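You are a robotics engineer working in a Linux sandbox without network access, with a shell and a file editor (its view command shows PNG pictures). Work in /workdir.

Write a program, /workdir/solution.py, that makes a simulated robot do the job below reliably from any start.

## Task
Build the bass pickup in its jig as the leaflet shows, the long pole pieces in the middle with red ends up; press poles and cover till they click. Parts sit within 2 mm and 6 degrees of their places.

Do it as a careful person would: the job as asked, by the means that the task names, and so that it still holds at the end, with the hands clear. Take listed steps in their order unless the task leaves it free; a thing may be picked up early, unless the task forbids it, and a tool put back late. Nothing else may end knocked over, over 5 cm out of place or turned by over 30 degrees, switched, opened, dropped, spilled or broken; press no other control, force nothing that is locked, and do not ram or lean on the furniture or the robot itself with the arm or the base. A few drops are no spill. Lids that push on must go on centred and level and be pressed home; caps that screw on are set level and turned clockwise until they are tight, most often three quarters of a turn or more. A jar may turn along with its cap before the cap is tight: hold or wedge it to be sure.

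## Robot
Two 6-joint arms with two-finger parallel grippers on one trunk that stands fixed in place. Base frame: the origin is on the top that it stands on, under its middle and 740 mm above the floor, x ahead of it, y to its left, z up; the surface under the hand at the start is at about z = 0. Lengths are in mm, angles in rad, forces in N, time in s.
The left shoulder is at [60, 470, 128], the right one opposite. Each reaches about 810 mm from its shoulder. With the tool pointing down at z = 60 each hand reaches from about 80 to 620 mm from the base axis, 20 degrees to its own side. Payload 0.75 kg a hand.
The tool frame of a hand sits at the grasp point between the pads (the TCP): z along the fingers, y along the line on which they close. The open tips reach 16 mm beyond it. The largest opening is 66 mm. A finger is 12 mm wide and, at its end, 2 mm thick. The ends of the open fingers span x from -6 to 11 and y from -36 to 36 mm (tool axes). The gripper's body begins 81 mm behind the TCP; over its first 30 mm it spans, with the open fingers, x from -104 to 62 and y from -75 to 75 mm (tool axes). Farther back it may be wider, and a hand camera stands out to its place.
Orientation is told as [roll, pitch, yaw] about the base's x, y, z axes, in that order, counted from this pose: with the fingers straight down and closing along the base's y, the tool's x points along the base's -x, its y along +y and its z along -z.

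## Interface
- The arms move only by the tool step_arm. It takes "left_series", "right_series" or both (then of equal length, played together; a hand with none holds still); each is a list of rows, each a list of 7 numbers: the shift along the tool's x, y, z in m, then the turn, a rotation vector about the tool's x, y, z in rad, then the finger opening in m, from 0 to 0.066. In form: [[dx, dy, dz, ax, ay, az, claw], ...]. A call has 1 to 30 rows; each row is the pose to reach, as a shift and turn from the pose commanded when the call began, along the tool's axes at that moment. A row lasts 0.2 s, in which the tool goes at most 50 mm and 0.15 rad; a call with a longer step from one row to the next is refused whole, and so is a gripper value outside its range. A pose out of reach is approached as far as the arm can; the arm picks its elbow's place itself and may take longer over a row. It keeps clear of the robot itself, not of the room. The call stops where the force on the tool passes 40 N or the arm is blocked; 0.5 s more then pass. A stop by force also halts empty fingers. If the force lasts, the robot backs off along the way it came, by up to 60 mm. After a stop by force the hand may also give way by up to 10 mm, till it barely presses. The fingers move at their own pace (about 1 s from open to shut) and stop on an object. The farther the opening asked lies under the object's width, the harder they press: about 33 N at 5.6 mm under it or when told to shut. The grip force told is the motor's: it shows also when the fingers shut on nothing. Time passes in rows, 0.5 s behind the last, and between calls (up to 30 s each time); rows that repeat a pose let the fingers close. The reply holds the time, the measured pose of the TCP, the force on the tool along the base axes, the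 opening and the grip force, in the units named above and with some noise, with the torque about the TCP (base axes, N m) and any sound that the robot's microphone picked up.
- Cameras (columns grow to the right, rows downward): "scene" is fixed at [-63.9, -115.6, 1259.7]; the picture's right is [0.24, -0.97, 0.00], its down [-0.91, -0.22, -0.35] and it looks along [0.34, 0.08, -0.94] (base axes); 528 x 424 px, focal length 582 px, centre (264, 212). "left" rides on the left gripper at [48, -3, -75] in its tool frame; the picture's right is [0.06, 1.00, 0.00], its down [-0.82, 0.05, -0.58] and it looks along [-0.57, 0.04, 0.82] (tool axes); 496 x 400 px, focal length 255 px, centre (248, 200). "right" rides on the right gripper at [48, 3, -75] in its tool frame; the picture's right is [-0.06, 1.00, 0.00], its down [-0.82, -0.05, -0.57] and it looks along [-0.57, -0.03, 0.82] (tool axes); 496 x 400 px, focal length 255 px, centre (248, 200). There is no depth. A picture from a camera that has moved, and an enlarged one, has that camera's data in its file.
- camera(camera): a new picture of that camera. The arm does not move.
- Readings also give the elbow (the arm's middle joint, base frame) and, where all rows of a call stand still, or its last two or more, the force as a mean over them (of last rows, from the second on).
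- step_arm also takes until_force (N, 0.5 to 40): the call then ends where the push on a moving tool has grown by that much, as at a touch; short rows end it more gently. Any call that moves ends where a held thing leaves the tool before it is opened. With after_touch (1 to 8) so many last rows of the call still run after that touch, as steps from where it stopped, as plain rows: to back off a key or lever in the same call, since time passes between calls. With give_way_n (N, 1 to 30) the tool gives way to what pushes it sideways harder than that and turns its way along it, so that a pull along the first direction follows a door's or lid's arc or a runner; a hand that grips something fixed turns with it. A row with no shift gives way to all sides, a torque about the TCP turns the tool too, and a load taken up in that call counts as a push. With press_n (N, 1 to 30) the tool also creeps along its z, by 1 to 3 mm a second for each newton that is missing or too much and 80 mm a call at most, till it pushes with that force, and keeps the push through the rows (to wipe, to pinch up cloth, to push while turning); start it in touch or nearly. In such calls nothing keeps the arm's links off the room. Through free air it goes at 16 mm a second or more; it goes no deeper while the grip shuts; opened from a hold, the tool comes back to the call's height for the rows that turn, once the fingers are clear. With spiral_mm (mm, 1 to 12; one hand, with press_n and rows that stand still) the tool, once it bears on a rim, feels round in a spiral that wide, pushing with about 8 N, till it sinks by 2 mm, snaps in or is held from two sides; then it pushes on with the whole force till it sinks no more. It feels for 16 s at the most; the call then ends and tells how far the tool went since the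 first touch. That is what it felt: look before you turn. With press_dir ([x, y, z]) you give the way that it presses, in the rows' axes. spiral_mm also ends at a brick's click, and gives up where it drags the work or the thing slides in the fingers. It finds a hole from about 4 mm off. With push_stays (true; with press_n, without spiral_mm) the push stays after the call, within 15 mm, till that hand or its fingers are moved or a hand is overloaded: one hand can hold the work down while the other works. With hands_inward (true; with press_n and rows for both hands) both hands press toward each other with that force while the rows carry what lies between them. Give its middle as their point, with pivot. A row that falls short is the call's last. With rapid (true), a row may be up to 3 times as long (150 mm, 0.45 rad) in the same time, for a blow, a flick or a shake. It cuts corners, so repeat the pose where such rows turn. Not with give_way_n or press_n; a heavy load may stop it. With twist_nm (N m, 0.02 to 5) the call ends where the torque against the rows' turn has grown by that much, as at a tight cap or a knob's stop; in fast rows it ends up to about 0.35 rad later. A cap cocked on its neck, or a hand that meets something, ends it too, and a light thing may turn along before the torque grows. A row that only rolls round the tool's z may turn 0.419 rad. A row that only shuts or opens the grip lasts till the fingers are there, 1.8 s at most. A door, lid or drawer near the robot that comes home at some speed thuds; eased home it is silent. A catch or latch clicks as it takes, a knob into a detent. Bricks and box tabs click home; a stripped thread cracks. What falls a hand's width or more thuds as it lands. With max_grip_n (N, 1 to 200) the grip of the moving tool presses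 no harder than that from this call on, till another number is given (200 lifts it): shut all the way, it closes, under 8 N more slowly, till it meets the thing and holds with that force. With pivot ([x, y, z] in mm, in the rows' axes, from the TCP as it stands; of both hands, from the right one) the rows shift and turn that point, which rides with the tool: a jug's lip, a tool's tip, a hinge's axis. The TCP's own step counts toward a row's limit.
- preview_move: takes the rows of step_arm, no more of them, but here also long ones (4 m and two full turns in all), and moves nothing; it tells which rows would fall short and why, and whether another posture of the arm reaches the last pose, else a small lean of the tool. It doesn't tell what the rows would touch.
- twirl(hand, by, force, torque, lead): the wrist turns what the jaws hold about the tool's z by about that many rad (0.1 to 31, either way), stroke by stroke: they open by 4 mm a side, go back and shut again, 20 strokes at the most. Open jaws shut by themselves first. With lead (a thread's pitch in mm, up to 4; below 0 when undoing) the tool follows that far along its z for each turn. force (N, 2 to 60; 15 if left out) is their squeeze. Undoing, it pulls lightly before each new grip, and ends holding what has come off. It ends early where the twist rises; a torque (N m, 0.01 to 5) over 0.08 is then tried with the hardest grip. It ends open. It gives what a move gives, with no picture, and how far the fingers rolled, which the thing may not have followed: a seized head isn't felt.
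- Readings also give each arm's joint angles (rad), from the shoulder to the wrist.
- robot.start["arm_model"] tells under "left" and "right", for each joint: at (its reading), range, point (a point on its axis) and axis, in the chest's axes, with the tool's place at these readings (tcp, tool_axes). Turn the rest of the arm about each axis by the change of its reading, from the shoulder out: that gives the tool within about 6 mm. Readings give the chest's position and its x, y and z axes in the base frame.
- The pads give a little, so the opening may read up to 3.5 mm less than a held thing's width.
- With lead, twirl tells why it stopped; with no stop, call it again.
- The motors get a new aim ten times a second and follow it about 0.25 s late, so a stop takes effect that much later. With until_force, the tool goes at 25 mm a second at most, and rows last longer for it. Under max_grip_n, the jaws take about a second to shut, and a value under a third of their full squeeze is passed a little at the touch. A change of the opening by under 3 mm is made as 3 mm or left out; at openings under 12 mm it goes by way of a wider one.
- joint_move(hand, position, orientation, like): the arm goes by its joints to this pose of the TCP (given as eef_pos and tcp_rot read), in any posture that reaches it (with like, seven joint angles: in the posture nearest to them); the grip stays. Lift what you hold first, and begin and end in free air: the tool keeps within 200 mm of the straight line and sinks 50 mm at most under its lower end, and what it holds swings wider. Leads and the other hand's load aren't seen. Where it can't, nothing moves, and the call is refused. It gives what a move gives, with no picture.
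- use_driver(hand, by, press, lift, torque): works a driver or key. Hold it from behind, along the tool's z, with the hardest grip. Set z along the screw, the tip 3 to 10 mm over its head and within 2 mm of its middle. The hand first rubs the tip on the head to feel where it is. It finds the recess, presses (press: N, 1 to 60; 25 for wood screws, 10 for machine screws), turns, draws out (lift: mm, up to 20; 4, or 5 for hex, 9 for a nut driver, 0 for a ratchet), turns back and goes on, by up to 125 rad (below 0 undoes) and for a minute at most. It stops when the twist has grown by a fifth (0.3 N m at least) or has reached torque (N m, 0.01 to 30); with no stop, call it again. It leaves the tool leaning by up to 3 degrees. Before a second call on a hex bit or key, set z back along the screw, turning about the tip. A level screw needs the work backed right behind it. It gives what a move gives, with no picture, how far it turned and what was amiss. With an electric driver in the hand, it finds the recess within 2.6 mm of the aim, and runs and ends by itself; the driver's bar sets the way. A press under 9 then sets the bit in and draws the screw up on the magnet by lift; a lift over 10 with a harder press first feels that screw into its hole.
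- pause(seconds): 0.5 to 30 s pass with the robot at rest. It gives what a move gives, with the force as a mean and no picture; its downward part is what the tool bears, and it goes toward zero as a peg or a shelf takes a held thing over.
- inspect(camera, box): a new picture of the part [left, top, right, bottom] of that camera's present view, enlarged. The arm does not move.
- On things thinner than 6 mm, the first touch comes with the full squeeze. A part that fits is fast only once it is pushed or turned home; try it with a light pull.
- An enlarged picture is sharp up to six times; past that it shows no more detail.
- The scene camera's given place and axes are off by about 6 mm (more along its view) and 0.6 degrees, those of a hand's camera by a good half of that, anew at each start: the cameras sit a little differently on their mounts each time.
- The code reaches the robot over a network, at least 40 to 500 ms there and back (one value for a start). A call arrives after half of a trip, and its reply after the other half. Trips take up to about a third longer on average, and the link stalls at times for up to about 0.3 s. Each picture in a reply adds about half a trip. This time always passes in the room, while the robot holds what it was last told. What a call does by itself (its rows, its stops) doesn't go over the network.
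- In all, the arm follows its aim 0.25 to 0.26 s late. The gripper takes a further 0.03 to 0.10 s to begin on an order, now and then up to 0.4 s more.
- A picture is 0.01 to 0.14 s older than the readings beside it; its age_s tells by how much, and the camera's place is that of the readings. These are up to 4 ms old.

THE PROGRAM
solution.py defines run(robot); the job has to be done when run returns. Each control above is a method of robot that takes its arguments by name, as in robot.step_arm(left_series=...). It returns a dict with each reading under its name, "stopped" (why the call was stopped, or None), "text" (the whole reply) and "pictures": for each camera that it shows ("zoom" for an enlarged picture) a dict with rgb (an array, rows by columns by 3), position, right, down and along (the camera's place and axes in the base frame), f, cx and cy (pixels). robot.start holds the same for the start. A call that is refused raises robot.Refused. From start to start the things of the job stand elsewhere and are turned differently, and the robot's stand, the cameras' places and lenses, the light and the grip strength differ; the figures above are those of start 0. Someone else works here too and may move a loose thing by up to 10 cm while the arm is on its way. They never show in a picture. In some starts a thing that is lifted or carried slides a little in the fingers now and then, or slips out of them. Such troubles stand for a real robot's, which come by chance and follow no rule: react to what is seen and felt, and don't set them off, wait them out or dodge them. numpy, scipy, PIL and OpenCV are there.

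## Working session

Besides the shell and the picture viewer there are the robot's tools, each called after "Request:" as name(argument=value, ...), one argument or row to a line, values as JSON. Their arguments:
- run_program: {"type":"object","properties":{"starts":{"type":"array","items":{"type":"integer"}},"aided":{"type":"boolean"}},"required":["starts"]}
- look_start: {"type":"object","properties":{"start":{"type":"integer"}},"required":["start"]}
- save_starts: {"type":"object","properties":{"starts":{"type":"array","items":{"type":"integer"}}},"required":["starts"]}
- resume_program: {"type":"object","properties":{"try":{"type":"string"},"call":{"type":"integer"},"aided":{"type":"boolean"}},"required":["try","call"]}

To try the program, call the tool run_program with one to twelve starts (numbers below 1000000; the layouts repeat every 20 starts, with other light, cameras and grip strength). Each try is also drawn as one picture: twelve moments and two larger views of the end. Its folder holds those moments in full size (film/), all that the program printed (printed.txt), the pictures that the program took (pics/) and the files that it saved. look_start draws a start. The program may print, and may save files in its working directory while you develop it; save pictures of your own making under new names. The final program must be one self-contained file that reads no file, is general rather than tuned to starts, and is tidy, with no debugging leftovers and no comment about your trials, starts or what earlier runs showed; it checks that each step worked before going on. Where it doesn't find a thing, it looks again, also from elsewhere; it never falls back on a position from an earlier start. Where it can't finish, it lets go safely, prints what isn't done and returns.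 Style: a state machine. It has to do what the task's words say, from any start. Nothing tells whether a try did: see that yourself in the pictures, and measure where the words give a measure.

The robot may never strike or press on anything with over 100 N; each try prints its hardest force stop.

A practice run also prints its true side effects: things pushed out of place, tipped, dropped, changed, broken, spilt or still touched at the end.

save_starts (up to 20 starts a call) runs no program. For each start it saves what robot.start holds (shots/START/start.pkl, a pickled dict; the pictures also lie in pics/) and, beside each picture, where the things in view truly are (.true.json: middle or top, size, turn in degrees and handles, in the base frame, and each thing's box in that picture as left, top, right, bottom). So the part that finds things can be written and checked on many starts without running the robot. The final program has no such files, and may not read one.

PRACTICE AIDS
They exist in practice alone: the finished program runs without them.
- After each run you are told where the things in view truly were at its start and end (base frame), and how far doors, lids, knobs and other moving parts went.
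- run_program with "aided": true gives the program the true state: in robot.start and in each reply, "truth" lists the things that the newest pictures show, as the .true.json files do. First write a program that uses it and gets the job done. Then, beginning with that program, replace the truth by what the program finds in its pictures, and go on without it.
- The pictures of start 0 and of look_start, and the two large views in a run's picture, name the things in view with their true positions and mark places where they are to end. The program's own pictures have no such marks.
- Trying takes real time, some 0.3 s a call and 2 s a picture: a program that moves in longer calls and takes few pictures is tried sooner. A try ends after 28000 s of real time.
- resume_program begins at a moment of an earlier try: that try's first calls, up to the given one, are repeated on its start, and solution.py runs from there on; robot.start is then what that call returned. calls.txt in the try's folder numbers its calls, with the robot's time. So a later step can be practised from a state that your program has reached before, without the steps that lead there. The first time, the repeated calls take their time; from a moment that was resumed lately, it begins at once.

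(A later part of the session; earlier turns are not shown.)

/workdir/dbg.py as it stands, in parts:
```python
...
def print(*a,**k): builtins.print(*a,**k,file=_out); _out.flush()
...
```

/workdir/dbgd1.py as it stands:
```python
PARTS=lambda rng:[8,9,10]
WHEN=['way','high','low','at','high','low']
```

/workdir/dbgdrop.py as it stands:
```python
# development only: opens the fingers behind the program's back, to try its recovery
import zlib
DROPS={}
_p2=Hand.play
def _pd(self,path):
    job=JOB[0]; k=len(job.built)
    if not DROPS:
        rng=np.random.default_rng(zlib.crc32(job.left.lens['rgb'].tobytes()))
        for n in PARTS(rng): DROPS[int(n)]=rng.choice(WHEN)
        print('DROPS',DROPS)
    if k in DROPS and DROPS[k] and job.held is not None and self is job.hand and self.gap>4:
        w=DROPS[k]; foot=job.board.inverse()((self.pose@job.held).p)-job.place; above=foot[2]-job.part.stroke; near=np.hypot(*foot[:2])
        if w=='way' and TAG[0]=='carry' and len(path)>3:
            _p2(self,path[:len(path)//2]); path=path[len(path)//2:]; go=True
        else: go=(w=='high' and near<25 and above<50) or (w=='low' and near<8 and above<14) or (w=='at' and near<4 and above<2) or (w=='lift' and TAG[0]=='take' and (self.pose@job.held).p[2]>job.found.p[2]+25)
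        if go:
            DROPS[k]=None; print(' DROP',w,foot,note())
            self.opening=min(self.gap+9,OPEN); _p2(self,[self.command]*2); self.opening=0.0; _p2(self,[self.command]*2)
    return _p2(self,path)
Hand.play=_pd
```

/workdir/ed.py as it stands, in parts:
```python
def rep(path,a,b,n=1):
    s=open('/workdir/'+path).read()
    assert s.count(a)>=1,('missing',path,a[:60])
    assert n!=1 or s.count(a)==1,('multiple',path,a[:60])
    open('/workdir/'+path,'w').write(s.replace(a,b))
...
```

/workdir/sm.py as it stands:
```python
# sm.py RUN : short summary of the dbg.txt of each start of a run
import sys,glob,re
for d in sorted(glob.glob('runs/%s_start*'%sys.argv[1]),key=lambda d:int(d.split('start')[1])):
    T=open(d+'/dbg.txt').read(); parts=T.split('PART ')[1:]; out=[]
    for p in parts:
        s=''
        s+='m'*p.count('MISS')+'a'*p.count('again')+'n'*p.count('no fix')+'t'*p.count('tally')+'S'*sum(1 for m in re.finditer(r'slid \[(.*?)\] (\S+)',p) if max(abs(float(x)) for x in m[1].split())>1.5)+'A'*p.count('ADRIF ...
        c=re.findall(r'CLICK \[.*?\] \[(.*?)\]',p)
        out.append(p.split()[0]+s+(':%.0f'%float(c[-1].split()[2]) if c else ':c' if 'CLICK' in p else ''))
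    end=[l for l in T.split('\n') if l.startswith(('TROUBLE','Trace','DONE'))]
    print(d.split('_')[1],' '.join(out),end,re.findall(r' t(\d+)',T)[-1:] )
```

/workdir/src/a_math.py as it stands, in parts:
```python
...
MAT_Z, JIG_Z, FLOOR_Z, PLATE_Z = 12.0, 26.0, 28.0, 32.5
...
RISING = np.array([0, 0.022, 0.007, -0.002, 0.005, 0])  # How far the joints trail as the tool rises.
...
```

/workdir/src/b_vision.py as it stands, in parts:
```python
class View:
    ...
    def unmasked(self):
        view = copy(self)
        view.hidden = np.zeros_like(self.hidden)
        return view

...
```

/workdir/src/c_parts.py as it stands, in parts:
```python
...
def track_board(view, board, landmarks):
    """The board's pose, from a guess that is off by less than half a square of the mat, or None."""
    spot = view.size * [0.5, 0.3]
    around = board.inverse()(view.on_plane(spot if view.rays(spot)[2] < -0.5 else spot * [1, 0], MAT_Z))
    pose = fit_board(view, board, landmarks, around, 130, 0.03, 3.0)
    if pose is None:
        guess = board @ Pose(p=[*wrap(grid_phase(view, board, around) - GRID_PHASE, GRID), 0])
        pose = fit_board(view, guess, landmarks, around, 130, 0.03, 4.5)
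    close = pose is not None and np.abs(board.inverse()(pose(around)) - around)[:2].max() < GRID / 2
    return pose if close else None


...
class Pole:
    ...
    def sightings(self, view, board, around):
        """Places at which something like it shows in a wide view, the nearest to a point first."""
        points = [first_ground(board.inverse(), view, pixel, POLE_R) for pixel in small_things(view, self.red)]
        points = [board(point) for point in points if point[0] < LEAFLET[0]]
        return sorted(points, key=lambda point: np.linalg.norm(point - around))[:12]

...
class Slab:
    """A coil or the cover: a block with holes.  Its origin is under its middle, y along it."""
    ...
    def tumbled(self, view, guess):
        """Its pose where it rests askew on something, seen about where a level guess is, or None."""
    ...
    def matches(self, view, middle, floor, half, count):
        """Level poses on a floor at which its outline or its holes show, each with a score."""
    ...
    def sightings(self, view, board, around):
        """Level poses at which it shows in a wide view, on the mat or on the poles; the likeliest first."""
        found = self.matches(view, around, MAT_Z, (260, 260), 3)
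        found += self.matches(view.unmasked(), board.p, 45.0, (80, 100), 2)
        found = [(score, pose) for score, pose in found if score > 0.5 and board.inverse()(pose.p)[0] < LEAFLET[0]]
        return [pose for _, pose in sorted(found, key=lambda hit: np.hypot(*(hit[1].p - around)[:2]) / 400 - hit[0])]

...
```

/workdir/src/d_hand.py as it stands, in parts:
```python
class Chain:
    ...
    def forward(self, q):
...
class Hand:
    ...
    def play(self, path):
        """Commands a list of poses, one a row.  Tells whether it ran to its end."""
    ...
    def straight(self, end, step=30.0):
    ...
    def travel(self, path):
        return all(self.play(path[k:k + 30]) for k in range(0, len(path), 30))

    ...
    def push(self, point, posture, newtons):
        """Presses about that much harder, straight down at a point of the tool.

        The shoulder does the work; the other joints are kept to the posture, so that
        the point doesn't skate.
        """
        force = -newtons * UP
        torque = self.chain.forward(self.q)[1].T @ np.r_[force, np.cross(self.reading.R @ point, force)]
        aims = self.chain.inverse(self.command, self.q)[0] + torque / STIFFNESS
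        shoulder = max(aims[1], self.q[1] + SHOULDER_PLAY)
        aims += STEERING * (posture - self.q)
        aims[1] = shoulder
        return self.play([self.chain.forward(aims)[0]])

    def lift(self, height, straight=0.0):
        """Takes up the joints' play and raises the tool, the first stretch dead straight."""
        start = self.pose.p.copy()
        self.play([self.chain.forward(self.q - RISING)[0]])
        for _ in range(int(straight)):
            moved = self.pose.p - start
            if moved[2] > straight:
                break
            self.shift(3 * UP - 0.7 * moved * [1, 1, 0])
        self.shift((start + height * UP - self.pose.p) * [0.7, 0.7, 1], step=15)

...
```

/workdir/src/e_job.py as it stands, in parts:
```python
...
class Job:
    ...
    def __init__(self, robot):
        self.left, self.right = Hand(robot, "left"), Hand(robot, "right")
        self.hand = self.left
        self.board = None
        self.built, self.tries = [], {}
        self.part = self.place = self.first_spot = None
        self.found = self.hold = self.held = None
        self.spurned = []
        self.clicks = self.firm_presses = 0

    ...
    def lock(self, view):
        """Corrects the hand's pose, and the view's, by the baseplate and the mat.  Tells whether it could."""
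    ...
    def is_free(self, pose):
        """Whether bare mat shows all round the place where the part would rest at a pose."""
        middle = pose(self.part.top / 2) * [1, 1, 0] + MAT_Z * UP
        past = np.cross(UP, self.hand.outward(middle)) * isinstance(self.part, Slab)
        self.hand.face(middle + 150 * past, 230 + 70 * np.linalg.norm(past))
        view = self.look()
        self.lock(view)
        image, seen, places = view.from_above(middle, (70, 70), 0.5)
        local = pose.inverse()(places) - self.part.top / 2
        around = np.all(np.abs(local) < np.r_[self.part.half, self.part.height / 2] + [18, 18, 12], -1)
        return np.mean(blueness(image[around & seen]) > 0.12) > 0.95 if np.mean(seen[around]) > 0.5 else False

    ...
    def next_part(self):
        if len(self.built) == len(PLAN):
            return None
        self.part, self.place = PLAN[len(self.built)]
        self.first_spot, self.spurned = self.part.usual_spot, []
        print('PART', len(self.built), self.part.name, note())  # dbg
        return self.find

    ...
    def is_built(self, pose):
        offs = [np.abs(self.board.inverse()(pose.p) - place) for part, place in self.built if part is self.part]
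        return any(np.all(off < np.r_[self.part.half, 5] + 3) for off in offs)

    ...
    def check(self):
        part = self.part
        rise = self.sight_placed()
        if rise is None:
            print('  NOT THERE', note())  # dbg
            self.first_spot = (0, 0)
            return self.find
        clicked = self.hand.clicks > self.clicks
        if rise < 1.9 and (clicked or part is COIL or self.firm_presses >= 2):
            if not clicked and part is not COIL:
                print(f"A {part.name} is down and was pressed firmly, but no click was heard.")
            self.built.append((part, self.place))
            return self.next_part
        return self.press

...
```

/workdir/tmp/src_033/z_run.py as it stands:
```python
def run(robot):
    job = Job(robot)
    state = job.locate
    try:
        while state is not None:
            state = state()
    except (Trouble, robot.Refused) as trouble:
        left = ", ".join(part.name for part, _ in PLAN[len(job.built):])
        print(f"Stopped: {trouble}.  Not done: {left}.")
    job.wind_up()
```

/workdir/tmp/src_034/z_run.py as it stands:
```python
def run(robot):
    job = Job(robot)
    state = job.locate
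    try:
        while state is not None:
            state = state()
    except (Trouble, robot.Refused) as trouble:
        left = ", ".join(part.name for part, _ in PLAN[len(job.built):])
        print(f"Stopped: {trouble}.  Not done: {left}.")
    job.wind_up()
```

```bash
cd /workdir && python3 - <<'P'
from ed import *
rep('src/c_parts.py','''        found = self.matches(view, around, MAT_Z, (260, 260), 3)
        found += self.matches(view.unmasked(), board.p, 45.0, (80, 100), 2)
''','''        found = self.matches(view, around, MAT_Z, (260, 260), 3) + self.matches(view, board.p, 45.0, (80, 100), 2)
''')
rep('src/e_job.py','''            self.lock(view)
            for sighting in part.sightings(view, self.board, point):
''','''            self.lock(view)
            may_lie_on_top = self.dropped and isinstance(part, Slab)
            for sighting in part.sightings(view.unmasked() if may_lie_on_top else view, self.board, point):
''')
rep('src/e_job.py','''        self.spurned = []
        self.clicks = self.firm''','''        self.spurned, self.dropped = [], False
        self.clicks = self.firm''')
rep('src/e_job.py','''        self.first_spot, self.spurned = self.part.usual_spot, []
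''','''        self.first_spot, self.spurned, self.dropped = self.part.usual_spot, [], False
''')
rep('src/e_job.py','''            self.first_spot = (0, 0)
''','''            self.first_spot, self.dropped = (0, 0), True
''')
rep('src/e_job.py','''        if pose is None:
            print('  GONE',''','''        if pose is None or self.is_built(pose):
            print('  GONE',''')
P
./build.sh dbg.py dbgdrop.py dbgd1.py dbgrun.py
```

```text
(no output)
```

Request:
run_program(
  starts=[23,24,26,31],
)

```text
start 23: the program ran to its end; ended at 1009 s after 1199 calls; force stops 0; side effects: none; picture: runs/036_start23/film.png
truly, at the start (base frame, mm): pickup coil middle [424.0, -179.0, 18.0], turned -121.0 degrees; pickup coil middle [429.0, -33.0, 18.0], turned 65.0 degrees; short pole piece middle [380.0, 165.0, 23.0], turned -90.0 degrees; long pole piece middle [425.0, 165.0, 25.0], turned -90.0 degrees; long pole piece middle [335.0, 165.0, 25.0], turned -90.0 degrees; short pole piece middle [380.0, 81.0, 23.0], turned -90.0 degrees; short pole piece middle [425.0, 81.0, 23.0], turned -90.0 degrees; long pole piece middle [380.0, 123.0, 25.0], turned -90.0 degrees; long pole piece middle [425.0, 123.0, 25.0], turned -90.0 degrees; short pole piece middle [335.0, 123.0, 23.0], turned -90.0 degrees; pickup cover middle [214.0, -196.0, 20.0], turned -143.0 degrees; pickup baseplate middle [345.0, -50.0, 29.0], turned -90.0 degrees; pickup project board middle [365.0, -50.0, 16.0], turned -90.0 degrees; pickup leaflet middle [625.0, -38.0, 133.0], turned -88.0 degrees; tour t-shirt middle [364.0, 436.0, 35.0], its own corners (two of the hem, then the upper outer ends) [[388.0, 376.0, 1.0], [341.0, 427.0, 1.0], [375.0, 542.0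, 1.0], [403.0, 460.0, 1.0]], the middle of its top edge [386.0, 452.0, 77.0], 17% lying open
truly, at the end (base frame, mm): pickup coil middle [333.0, -50.0, 39.0], turned -90.0 degrees; pickup coil middle [357.0, -50.0, 39.0], turned 90.0 degrees; short pole piece middle [357.0, -78.0, 39.0], turned -90.0 degrees; long pole piece middle [332.0, -40.0, 41.0], turned -90.0 degrees; long pole piece middle [357.0, -40.0, 41.0], turned -90.0 degrees; short pole piece middle [357.0, -21.0, 39.0], turned -90.0 degrees; short pole piece middle [332.0, -21.0, 39.0], turned -90.0 degrees; long pole piece middle [357.0, -59.0, 41.0], turned -90.0 degrees; long pole piece middle [332.0, -59.0, 41.0], turned -88.0 degrees; short pole piece middle [332.0, -78.0, 39.0], turned -91.0 degrees; pickup cover middle [345.0, -49.0, 38.0], turned -90.0 degrees; tour t-shirt middle [364.0, 436.0, 35.0], its own corners (two of the hem, then the upper outer ends) [[388.0, 376.0, 1.0], [341.0, 427.0, 1.0], [375.0, 542.0, 1.0], [403.0, 460.0, 1.0]], the middle of its top edge [386.0, 452.0, 77.0], 17% lying open; orange patch plug middle [292.0, -489.0, 7.0], turned 172.0 degrees; red patch plug middle [253.0, -489.0, 7.0], turned 8.0 degrees; orange patch plug middle [328.0, -489.0, 7.0], turned 11.0 degrees; red patch plug middle [217.0, -489.0, 7.0], turned 155.0 degrees

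start 24: the program ran to its end; ended at 1044 s after 1210 calls; force stops 0; side effects: none; picture: runs/036_start24/film.png
truly, at the start (base frame, mm): pickup coil middle [442.0, -180.0, 18.0], turned -105.0 degrees; pickup coil middle [449.0, -29.0, 18.0], turned 97.0 degrees; short pole piece middle [380.0, 165.0, 23.0], turned -90.0 degrees; long pole piece middle [425.0, 165.0, 25.0], turned -90.0 degrees; long pole piece middle [335.0, 165.0, 25.0], turned -90.0 degrees; short pole piece middle [380.0, 81.0, 23.0], turned -90.0 degrees; short pole piece middle [425.0, 81.0, 23.0], turned -90.0 degrees; long pole piece middle [380.0, 123.0, 25.0], turned -90.0 degrees; long pole piece middle [425.0, 123.0, 25.0], turned -90.0 degrees; short pole piece middle [335.0, 123.0, 23.0], turned -90.0 degrees; pickup cover middle [222.0, -201.0, 21.0], turned -150.0 degrees; pickup baseplate middle [345.0, -50.0, 29.0], turned -90.0 degrees; pickup project board middle [365.0, -50.0, 16.0], turned -90.0 degrees; pickup leaflet middle [631.0, -51.0, 133.0], turned -87.0 degrees; tour t-shirt middle [364.0, 436.0, 35.0], its own corners (two of the hem, then the upper outer ends) [[388.0, 376.0, 1.0], [341.0, 427.0, 1.0], [375.0, 542.0, 1.0], [403.0, 460.0, 1.0]], the middle of its top edge [386.0, 452.0, 77.0], 17% lying open
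truly, at the end (base frame, mm): pickup coil middle [333.0, -50.0, 39.0], turned 90.0 degrees; pickup coil middle [357.0, -50.0, 39.0], turned -91.0 degrees; short pole piece middle [358.0, -78.0, 39.0], turned -92.0 degrees; long pole piece middle [333.0, -40.0, 41.0], turned -89.0 degrees; long pole piece middle [358.0, -40.0, 41.0], turned -90.0 degrees; short pole piece middle [358.0, -21.0, 39.0], turned -110.0 degrees; short pole piece middle [333.0, -21.0, 39.0], turned -91.0 degrees; long pole piece middle [358.0, -59.0, 41.0], turned -91.0 degrees; long pole piece middle [333.0, -59.0, 41.0], turned -90.0 degrees; short pole piece middle [333.0, -78.0, 39.0], turned -73.0 degrees; pickup cover middle [345.0, -49.0, 38.0], turned -90.0 degrees; tour t-shirt middle [364.0, 436.0, 35.0], its own corners (two of the hem, then the upper outer ends) [[388.0, 376.0, 1.0], [341.0, 427.0, 1.0], [375.0, 542.0, 1.0], [403.0, 460.0, 1.0]], the middle of its top edge [386.0, 452.0, 77.0], 17% lying open; orange patch plug middle [292.0, -489.0, 7.0], turned 172.0 degrees; orange patch plug middle [328.0, -489.0, 7.0], turned 11.0 degrees; red patch plug middle [253.0, -489.0, 7.0], turned 8.0 degrees; red patch plug middle [217.0, -489.0, 7.0], turned 155.0 degrees

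start 26: the program ran to its end; ended at 1072 s after 1284 calls; force stops 0; side effects: none; picture: runs/036_start26/film.png
truly, at the start (base frame, mm): pickup coil middle [450.0, -73.0, 18.0], turned -48.0 degrees; pickup coil middle [441.0, -209.0, 18.0], turned -10.0 degrees; short pole piece middle [380.0, 165.0, 23.0], turned -90.0 degrees; long pole piece middle [425.0, 165.0, 25.0], turned -90.0 degrees; long pole piece middle [335.0, 165.0, 25.0], turned -90.0 degrees; short pole piece middle [380.0, 81.0, 23.0], turned -90.0 degrees; short pole piece middle [425.0, 81.0, 23.0], turned -90.0 degrees; long pole piece middle [380.0, 123.0, 25.0], turned -90.0 degrees; long pole piece middle [425.0, 123.0, 25.0], turned -90.0 degrees; short pole piece middle [335.0, 123.0, 23.0], turned -90.0 degrees; pickup cover middle [211.0, -236.0, 19.0], turned -77.0 degrees; pickup baseplate middle [345.0, -50.0, 29.0], turned -90.0 degrees; pickup project board middle [365.0, -50.0, 16.0], turned -90.0 degrees; tour t-shirt middle [364.0, 436.0, 35.0], its own corners (two of the hem, then the upper outer ends) [[388.0, 376.0, 1.0], [341.0, 427.0, 1.0], [375.0, 542.0, 1.0], [403.0, 460.0, 1.0]], the middle of its top edge [386.0, 452.0, 77.0], 17% lying open; pickup leaflet middle [627.0, 38.0, 133.0], turned -89.0 degrees; orange patch plug middle [292.0, -489.0, 7.0], turned 172.0 degrees
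truly, at the end (base frame, mm): pickup coil middle [333.0, -50.0, 39.0], turned -90.0 degrees; pickup coil middle [358.0, -50.0, 39.0], turned 90.0 degrees; short pole piece middle [358.0, -78.0, 39.0], turned -89.0 degrees; long pole piece middle [333.0, -40.0, 41.0], turned -89.0 degrees; long pole piece middle [358.0, -40.0, 41.0], turned -90.0 degrees; short pole piece middle [358.0, -21.0, 39.0], turned -94.0 degrees; short pole piece middle [333.0, -21.0, 39.0], turned -89.0 degrees; long pole piece middle [358.0, -59.0, 41.0], turned -93.0 degrees; long pole piece middle [333.0, -59.0, 41.0], turned -90.0 degrees; short pole piece middle [333.0, -78.0, 39.0], turned -90.0 degrees; pickup cover middle [345.0, -50.0, 38.0], turned -89.0 degrees; tour t-shirt middle [364.0, 436.0, 35.0], its own corners (two of the hem, then the upper outer ends) [[388.0, 376.0, 1.0], [341.0, 427.0, 1.0], [375.0, 542.0, 1.0], [403.0, 460.0, 1.0]], the middle of its top edge [386.0, 452.0, 77.0], 17% lying open; orange patch plug middle [292.0, -489.0, 7.0], turned 172.0 degrees; red patch plug middle [253.0, -489.0, 7.0], turned 8.0 degrees; orange patch plug middle [328.0, -489.0, 7.0], turned 11.0 degrees; red patch plug middle [217.0, -489.0, 7.0], turned 155.0 degrees

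start 31: the program ran to its end; ended at 1083 s after 1164 calls; force stops 0; side effects: none; picture: runs/036_start31/film.png
truly, at the start (base frame, mm): pickup coil middle [386.0, -209.0, 18.0], turned -78.0 degrees; pickup coil middle [443.0, -30.0, 18.0], turned 90.0 degrees; short pole piece middle [380.0, 165.0, 23.0], turned -90.0 degrees; long pole piece middle [425.0, 165.0, 25.0], turned -90.0 degrees; long pole piece middle [335.0, 165.0, 25.0], turned -90.0 degrees; short pole piece middle [380.0, 81.0, 23.0], turned -90.0 degrees; short pole piece middle [425.0, 81.0, 23.0], turned -90.0 degrees; long pole piece middle [380.0, 123.0, 25.0], turned -90.0 degrees; long pole piece middle [425.0, 123.0, 25.0], turned -90.0 degrees; short pole piece middle [335.0, 123.0, 23.0], turned -90.0 degrees; pickup cover middle [237.0, -278.0, 22.0], turned -21.0 degrees; pickup baseplate middle [345.0, -50.0, 29.0], turned -90.0 degrees; pickup project board middle [365.0, -50.0, 16.0], turned -90.0 degrees; pickup leaflet middle [629.0, 65.0, 133.0], turned -91.0 degrees; tour t-shirt middle [364.0, 436.0, 35.0], its own corners (two of the hem, then the upper outer ends) [[388.0, 376.0, 1.0], [341.0, 427.0, 1.0], [375.0, 542.0, 1.0], [403.0, 460.0, 1.0]], the middle of its top edge [386.0, 452.0, 77.0], 17% lying open
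truly, at the end (base frame, mm): pickup coil middle [357.0, -49.0, 39.0], turned -90.0 degrees; pickup coil middle [332.0, -50.0, 39.0], turned 90.0 degrees; short pole piece middle [357.0, -78.0, 39.0], turned -90.0 degrees; long pole piece middle [332.0, -40.0, 41.0], turned -90.0 degrees; long pole piece middle [357.0, -40.0, 41.0], turned -90.0 degrees; short pole piece middle [357.0, -21.0, 39.0], turned -91.0 degrees; short pole piece middle [332.0, -21.0, 39.0], turned -89.0 degrees; long pole piece middle [357.0, -59.0, 41.0], turned -90.0 degrees; long pole piece middle [332.0, -59.0, 41.0], turned -90.0 degrees; short pole piece middle [332.0, -78.0, 39.0], turned -90.0 degrees; pickup cover middle [344.0, -50.0, 38.0], turned 90.0 degrees; tour t-shirt middle [364.0, 436.0, 35.0], its own corners (two of the hem, then the upper outer ends) [[388.0, 376.0, 1.0], [341.0, 427.0, 1.0], [375.0, 542.0, 1.0], [403.0, 460.0, 1.0]], the middle of its top edge [386.0, 452.0, 77.0], 17% lying open; orange patch plug middle [328.0, -489.0, 7.0], turned 11.0 degrees; orange patch plug middle [292.0, -489.0, 7.0], turned 172.0 degrees; red patch plug middle [253.0, -489.0, 7.0], turned 8.0 degrees; red patch plug middle [217.0, -489.0, 7.0], turned 155.0 degrees
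```

```bash
cd /workdir && python3 sm.py 036; for s in 23 24 26 31; do echo == $s; sed -n '/PART 8/,$p' runs/036_start$s/dbg.txt | grep -E "PART|DROP|LOST|NOT THERE|GONE|BLOCKED|SETDOWN|MISS|hold|TROUBLE|DONE|ADRIFT" | cut -c1-150; done
```

```text
start23 0:7 1:9 2:10 3:10 4:14 5:13 6:8 7:6 8nttL 9tttttttSAL 10tttttttL:26 ['DONE #185 t1005'] ['1005']
start24 0S:6 1:11 2:8 3:8 4ttt:10 5t:8 6:6 7:8 8ttttSALL 9attttttttttttttttttttSL 10L:13 ['DONE #198 t1040'] ['1040']
start26 0:14 1:7 2:9 3:7 4 5m:7 6mmmmt:6 7:9 8mL 9aaatttttttttAAAAAAAL 10mL:24 ['DONE #195 t1067'] ['1067']
start31 0:11 1:13 2:13 3:7 4t:13 5ttt:7 6:14 7:11 8mL 9nttL 10tttttttL:10 ['DONE #187 t1078'] ['1078']
== 23
PART 8 coil #124 t646
 hold right lean -0.00 [0.  0.  5.5] 5.0 at [  79.13 -128.72   11.68] tilt 1.6 #126 t653
 DROP way [  66.38 -129.97   36.88] #128 t679
 LOST #129 t689
  NOT THERE #133 t691
 hold right lean 0.15 [0.  0.  5.5] 5.0 at [84.97 17.13 10.32] tilt 1.2 #135 t695
PART 9 coil #143 t755
 hold right lean -0.00 [0.  0.  5.5] 5.0 at [ 80.93 -71.77  11.37] tilt 0.8 #145 t759
 DROP high [ 0.92 10.63 64.64] #147 t785
 LOST #148 t793
  NOT THERE #152 t795
 hold left lean 0.30 [  0.  -19.    8.5] 1.5 at [-5.73 12.04 51.17] tilt 24.4 #154 t799
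  ADRIFT None ['time: 807.1', 'left hand out of reach, approached as far as the arm can: row 13 (row 13: the arm is stretched; short by 15.0 mm and 0.
PART 10 cover #162 t870
 hold right lean -0.00 [0. 0. 8.] 5.0 at [-129.29 -145.96   10.1 ] tilt 10.4 #164 t876
 DROP way [-129.95 -147.51   39.94] #166 t898
 LOST #167 t909
  NOT THERE #171 t911
 hold right lean -0.00 [0. 0. 8.] 5.0 at [-77.56 -72.15  19.69] tilt 10.2 #174 t915
DONE #185 t1005
== 24
PART 8 coil #127 t679
 hold right lean -0.00 [0.  0.  5.5] 5.0 at [  96.92 -129.78   11.69] tilt 2.8 #129 t686
  ADRIFT stopped in row 1 (right hand): the held thing left the tool; the commanded pose is now the measured one ['time: 712.1', "right joints allow a
 LOST #130 t696
  NOT THERE #134 t716
 hold right lean 0.30 [0.  0.  5.5] 5.0 at [103.66  20.8   12.53] tilt 0.6 #136 t720
 DROP high [ 2.71 13.14 68.55] #138 t747
 LOST #139 t757
  NOT THERE #143 t759
 hold right lean -0.00 [0.  0.  5.5] 5.0 at [76.07 16.15 12.27] tilt 1.1 #145 t763
PART 9 coil #153 t830
 hold right lean -0.00 [0.  0.  5.5] 5.0 at [  96.61 -129.97   12.36] tilt 1.4 #155 t834
 DROP high [-0.89  9.22 50.37] #157 t864
 LOST #158 t871
  NOT THERE #162 t873
 hold left lean 0.48 [  0.  -19.    8.5] 5.0 at [ 2.   66.64 14.67] tilt 21.8 #175 t886
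PART 10 cover #184 t969
 hold right lean -0.00 [0. 0. 8.] 5.0 at [-121.72 -151.25   11.24] tilt 12.2 #186 t976
 DROP low [-0.35  2.83 30.26] #192 t1012
 LOST #193 t1021
DONE #198 t1040
== 26
PART 8 coil #148 t783
 hold right lean -0.00 [0.  0.  5.5] 5.0 at [  94.22 -157.81   18.16] tilt 3.0 #150 t791
 aim [ 0.13 -0.27] 2.4 askew 0.013 -0.0/1  DROP at [-0.54 -0.81 21.51] #156 t829
 MISS #156 t829
 LOST #156 t829
PART 9 coil #158 t853
 hold right lean -0.00 [0.  0.  5.5] 5.0 at [104.96 -23.09  12.18] tilt 0.5 #160 t858
 DROP high [-0.2   8.99 67.06] #162 t885
 LOST #163 t895
  NOT THERE #167 t897
 hold right lean 0.15 [ 0.  19.   8.5] 5.0 at [-4.64 12.92 52.44] tilt 20.8 #169 t901
  ADRIFT None ['time: 905.5', 'right hand out of reach, approached as far as the arm can: row 7 (row 7: joint 5 at its end (1 is at the shoulder); sho
  ADRIFT None ['time: 906.3', 'right hand out of reach, approached as far as the arm can: row 1 (row 1: joint 5 at its end (1 is at the shoulder); sho
  ADRIFT None ['time: 907.1', 'right hand out of reach, approached as far as the arm can: row 1 (row 1: joint 5 at its end (1 is at the shoulder); sho
  ADRIFT None ['time: 909.7', 'right hand out of reach, approached as far as the arm can: row 3 (row 3: joint 5 at its end (1 is at the shoulder); sho
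  ADRIFT None ['time: 910.5', 'right hand out of reach, approached as far as the arm can: row 1 (row 1: joint 5 at its end (1 is at the shoulder); sho
  ADRIFT None ['time: 911.4', 'right hand out of reach, approached as far as the arm can: row 1 (row 1: joint 5 at its end (1 is at the shoulder); sho
  ADRIFT None ['time: 920.1', 'right hand out of reach, approached as far as the arm can: row 2 (row 2: the arm is stretched; short by 12.0 mm and 0.0
PART 10 cover #180 t979
 hold right lean -0.00 [0. 0. 8.] 5.0 at [-132.74 -186.52    9.01] tilt 13.0 #182 t983
 aim [ 0.58 -0.2 ] 2.4 askew 0.010 -1.3/0  DROP at [ 0.59  0.05 17.83] #190 t1026
 MISS #190 t1026
 LOST #190 t1026
DONE #195 t1067
== 31
PART 8 coil #128 t716
 hold right lean -0.00 [0.  0.  5.5] 5.0 at [  41.23 -158.5    13.52] tilt 0.7 #130 t724
 aim [ 0.52 -0.78] 2.9 askew 0.007 -2.8/0 -0.5/-0  DROP at [ 0.28 -0.91 22.02] #136 t764
 MISS #136 t764
 LOST #136 t764
PART 9 coil #138 t797
 hold right lean 0.15 [0.  0.  8.5] 5.0 at [99.18 21.47  7.04] tilt 0.8 #140 t802
 DROP low [-0.93  2.6  34.15] #144 t841
 LOST #145 t852
  NOT THERE #149 t854
 hold right lean -0.00 [0.  0.  5.5] 5.0 at [-78.44   1.13  12.3 ] tilt 0.5 #154 t859
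PART 10 cover #162 t929
 hold right lean -0.00 [0. 0. 8.] 5.0 at [-107.78 -228.13   11.38] tilt 0.7 #164 t933
 DROP way [-105.03 -229.94   39.8 ] #166 t958
 LOST #167 t971
  NOT THERE #171 t974
 hold right lean -0.00 [0. 0. 8.] 5.0 at [ -51.18 -130.63   11.99] tilt 0.7 #174 t979
DONE #187 t1078
```

```bash
cd /workdir && sed -n '/PART 4/,/PART 7/p' runs/036_start26/dbg.txt | cut -c1-220
```

```text
PART 4 short pole #68 t343
 hold left lean 0.50 [ 0.  -0.  13.5] 8.0 at [ 35.   214.83  12.07] tilt 0.0 #70 t346
0.5/5  grasp [-0.4  0.1  0. ] -0.5 #71 t356
 hover [-1.16 -1.35  0.  ] 28.3 askew 0.007 #74 t376
 aim [0.55 0.75] 2.6 askew 0.003 -2.6/1 0.3/-0 0.2/-1 -0.3/0 -0.3/1 -0.4/2 -0.1/5 0.0/5 0.1/4 2.6/2 2.5/2 2.4/3 2.4/2 2.5/4 2.4/4 2.5/5 2.6/6 2.8/7 2.9/8  [heard: snap left_series] 4.0/7 IN 4.0 [-0.39 -0.85] [ 7.6 -8.9  
  top (array([-0.72,  0.01,  0.81]), 1.2)
 placed [ 0.06 -0.56 -0.03] tilt 0.4 #79 t412
PART 5 short pole #79 t412
 hold left lean 0.50 [ 0.   0.  13.5] 8.0 at [ -9.77 172.87  12.13] tilt 0.0 #81 t416
-0.6/4  grasp [ 0.06 -0.52  0.  ] 0.6 #82 t425
 hover [-0.1   0.01  0.  ] 20.0 askew 0.008 #85 t446
 aim [-0.11 -0.15] -0.3 askew 0.003 0.4/2 0.4/2 0.5/3 0.6/3 0.6/4 0.8/10 0.8/10 0.8/10 0.8/11 IN 0.8 [ 0.39 -1.52] [  7.6 -10.9  10.7] #87 t449
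 MISS #87 t449
 hover [ 1.54 -0.19  0.  ] 17.9 askew 0.015 #90 t473
 aim [-0.56 -0.26] 1.8 askew 0.009 -1.6/-0 0.7/-1 0.7/-2 0.5/-0 0.3/-0 -0.1/0 0.8/2 1.2/3 2.4/2 2.6/1 3.1/2 IN 3.1 [ 0.26 -0.23] [  6.1 -10.7   2.2] #92 t474
  top (array([0.15, 0.43, 1.37]), 0.6)
 placed [0.57 0.61 1.36] tilt 0.3 #95 t495
-1.8/0(0.6,0.9) -1.6/6(0.9,-0.0)  [heard: snap left_series] -0.5/7(0.6,0.4) CLICK [0.57 0.37] [-6.6  9.8  6.6] #96 t499
 placed [0.25 0.36 0.42] tilt 0.3 #98 t514
PART 6 short pole #98 t514
 hold left lean 0.50 [-0.  -0.  13.5] 8.0 at [ 34.89 130.91  12.04] tilt 0.0 #101 t517
 grasp [-0.49 -0.14  0.  ] 0.7 #102 t529
 hover [-1.59 -0.41  0.  ] 26.9 askew 0.013 #105 t551
 aim [0.48 0.8 ] 2.9 askew 0.010 -1.3/5 -0.5/8 -0.4/10 -0.3/11 IN -0.3 [ 1.29 -0.02] [ 7.9 -7.8 10.9] #107 t556
 MISS #107 t556
 hover [-0.23 -0.94  0.  ] 27.9 askew 0.010 #110 t573
 aim [1.08 0.81] 1.8 askew 0.007 -0.5/4 -0.3/5 -0.1/8 -0.0/11 IN -0.0 [ 0.03 -0.68] [ 5.7 -4.8 11.1] #112 t581
 MISS #112 t581
 hover [0.01 0.36 0.  ] 26.8 askew 0.010 #115 t597
 aim [-0.27 -0.13] 2.3 askew 0.008 -1.8/5 -0.0/6 0.0/7 0.1/9 0.1/9 -0.2/9 -0.1/11 IN -0.1 [ 0.24 -0.98] [ 1.5  0.4 11.4] #117 t606
 MISS #117 t606
  slid [ 1.01  0.01 -0.76] 3.9 #118 t622
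 hover [-0.33 -0.4   0.  ] 28.0 askew 0.022 #120 t629
 aim [-0.19  0.81] 2.0 askew 0.009 -0.2/4 -0.4/6 -0.5/7 -0.4/8 -0.3/11 -0.4/13 -0.3/13 IN -0.3 [ 1.27 -1.55] [ 7.6 -5.7 13.1] #122 t639
 MISS #122 t639
  slid [ 0.58  0.06 -0.85] 0.3 #125 t657
 hover [0.13 0.88 0.  ] 28.3 askew 0.006 #125 t657
  held tally -4 [[0, 22], [0, 0], [11, 20], [9, 12], [24, 34]] #127 t667
  slid [-0.62 -0.18  0.91] -0.4 #127 t667
 aim [0.27 0.4 ] 2.1 askew 0.008 -1.0/5 -0.3/6 -0.1/6 1.0/5 3.0/6 IN 3.0 [-0.37  0.8 ] [ 2.  -2.9  5.5] #127 t667
  top (array([-0.93,  1.64,  1.82]), 0.1)
 placed [0.14 0.34 1.32] tilt 0.4 #130 t684
-2.0/5(-0.3,-0.5) -1.5/6(-0.7,-1.8)  [heard: snap left_series] -0.7/6(-0.3,-0.5) CLICK [-0.32 -0.49] [-6.4  8.5  5.7] #131 t691
 placed [0.08 0.3  0.21] tilt 0.3 #133 t705
PART 7 short pole #133 t705
```

```bash
cd /workdir && python3 - <<'P'
from ed import *
rep('src/d_hand.py','''        self.play([self.chain.forward(self.q - RISING)[0]])
''','''        self.travel(self.straight(self.chain.forward(self.q - RISING)[0]))
''')
rep('src/d_hand.py','''        return self.play([self.chain.forward(aims)[0]])
''','''        return self.travel(self.straight(self.chain.forward(aims)[0]))
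''')
rep('src/z_run.py','except (Trouble, robot.Refused) as trouble','except (Trouble, robot.Refused, ValueError) as trouble')
P
./build.sh dbg.py dbgrun.py; rm -rf tmp/src_037; cp -r src tmp/src_037
df -h /workdir | tail -1
```

```text
/dev/vda        252G  7.9G   74G  10% /
```

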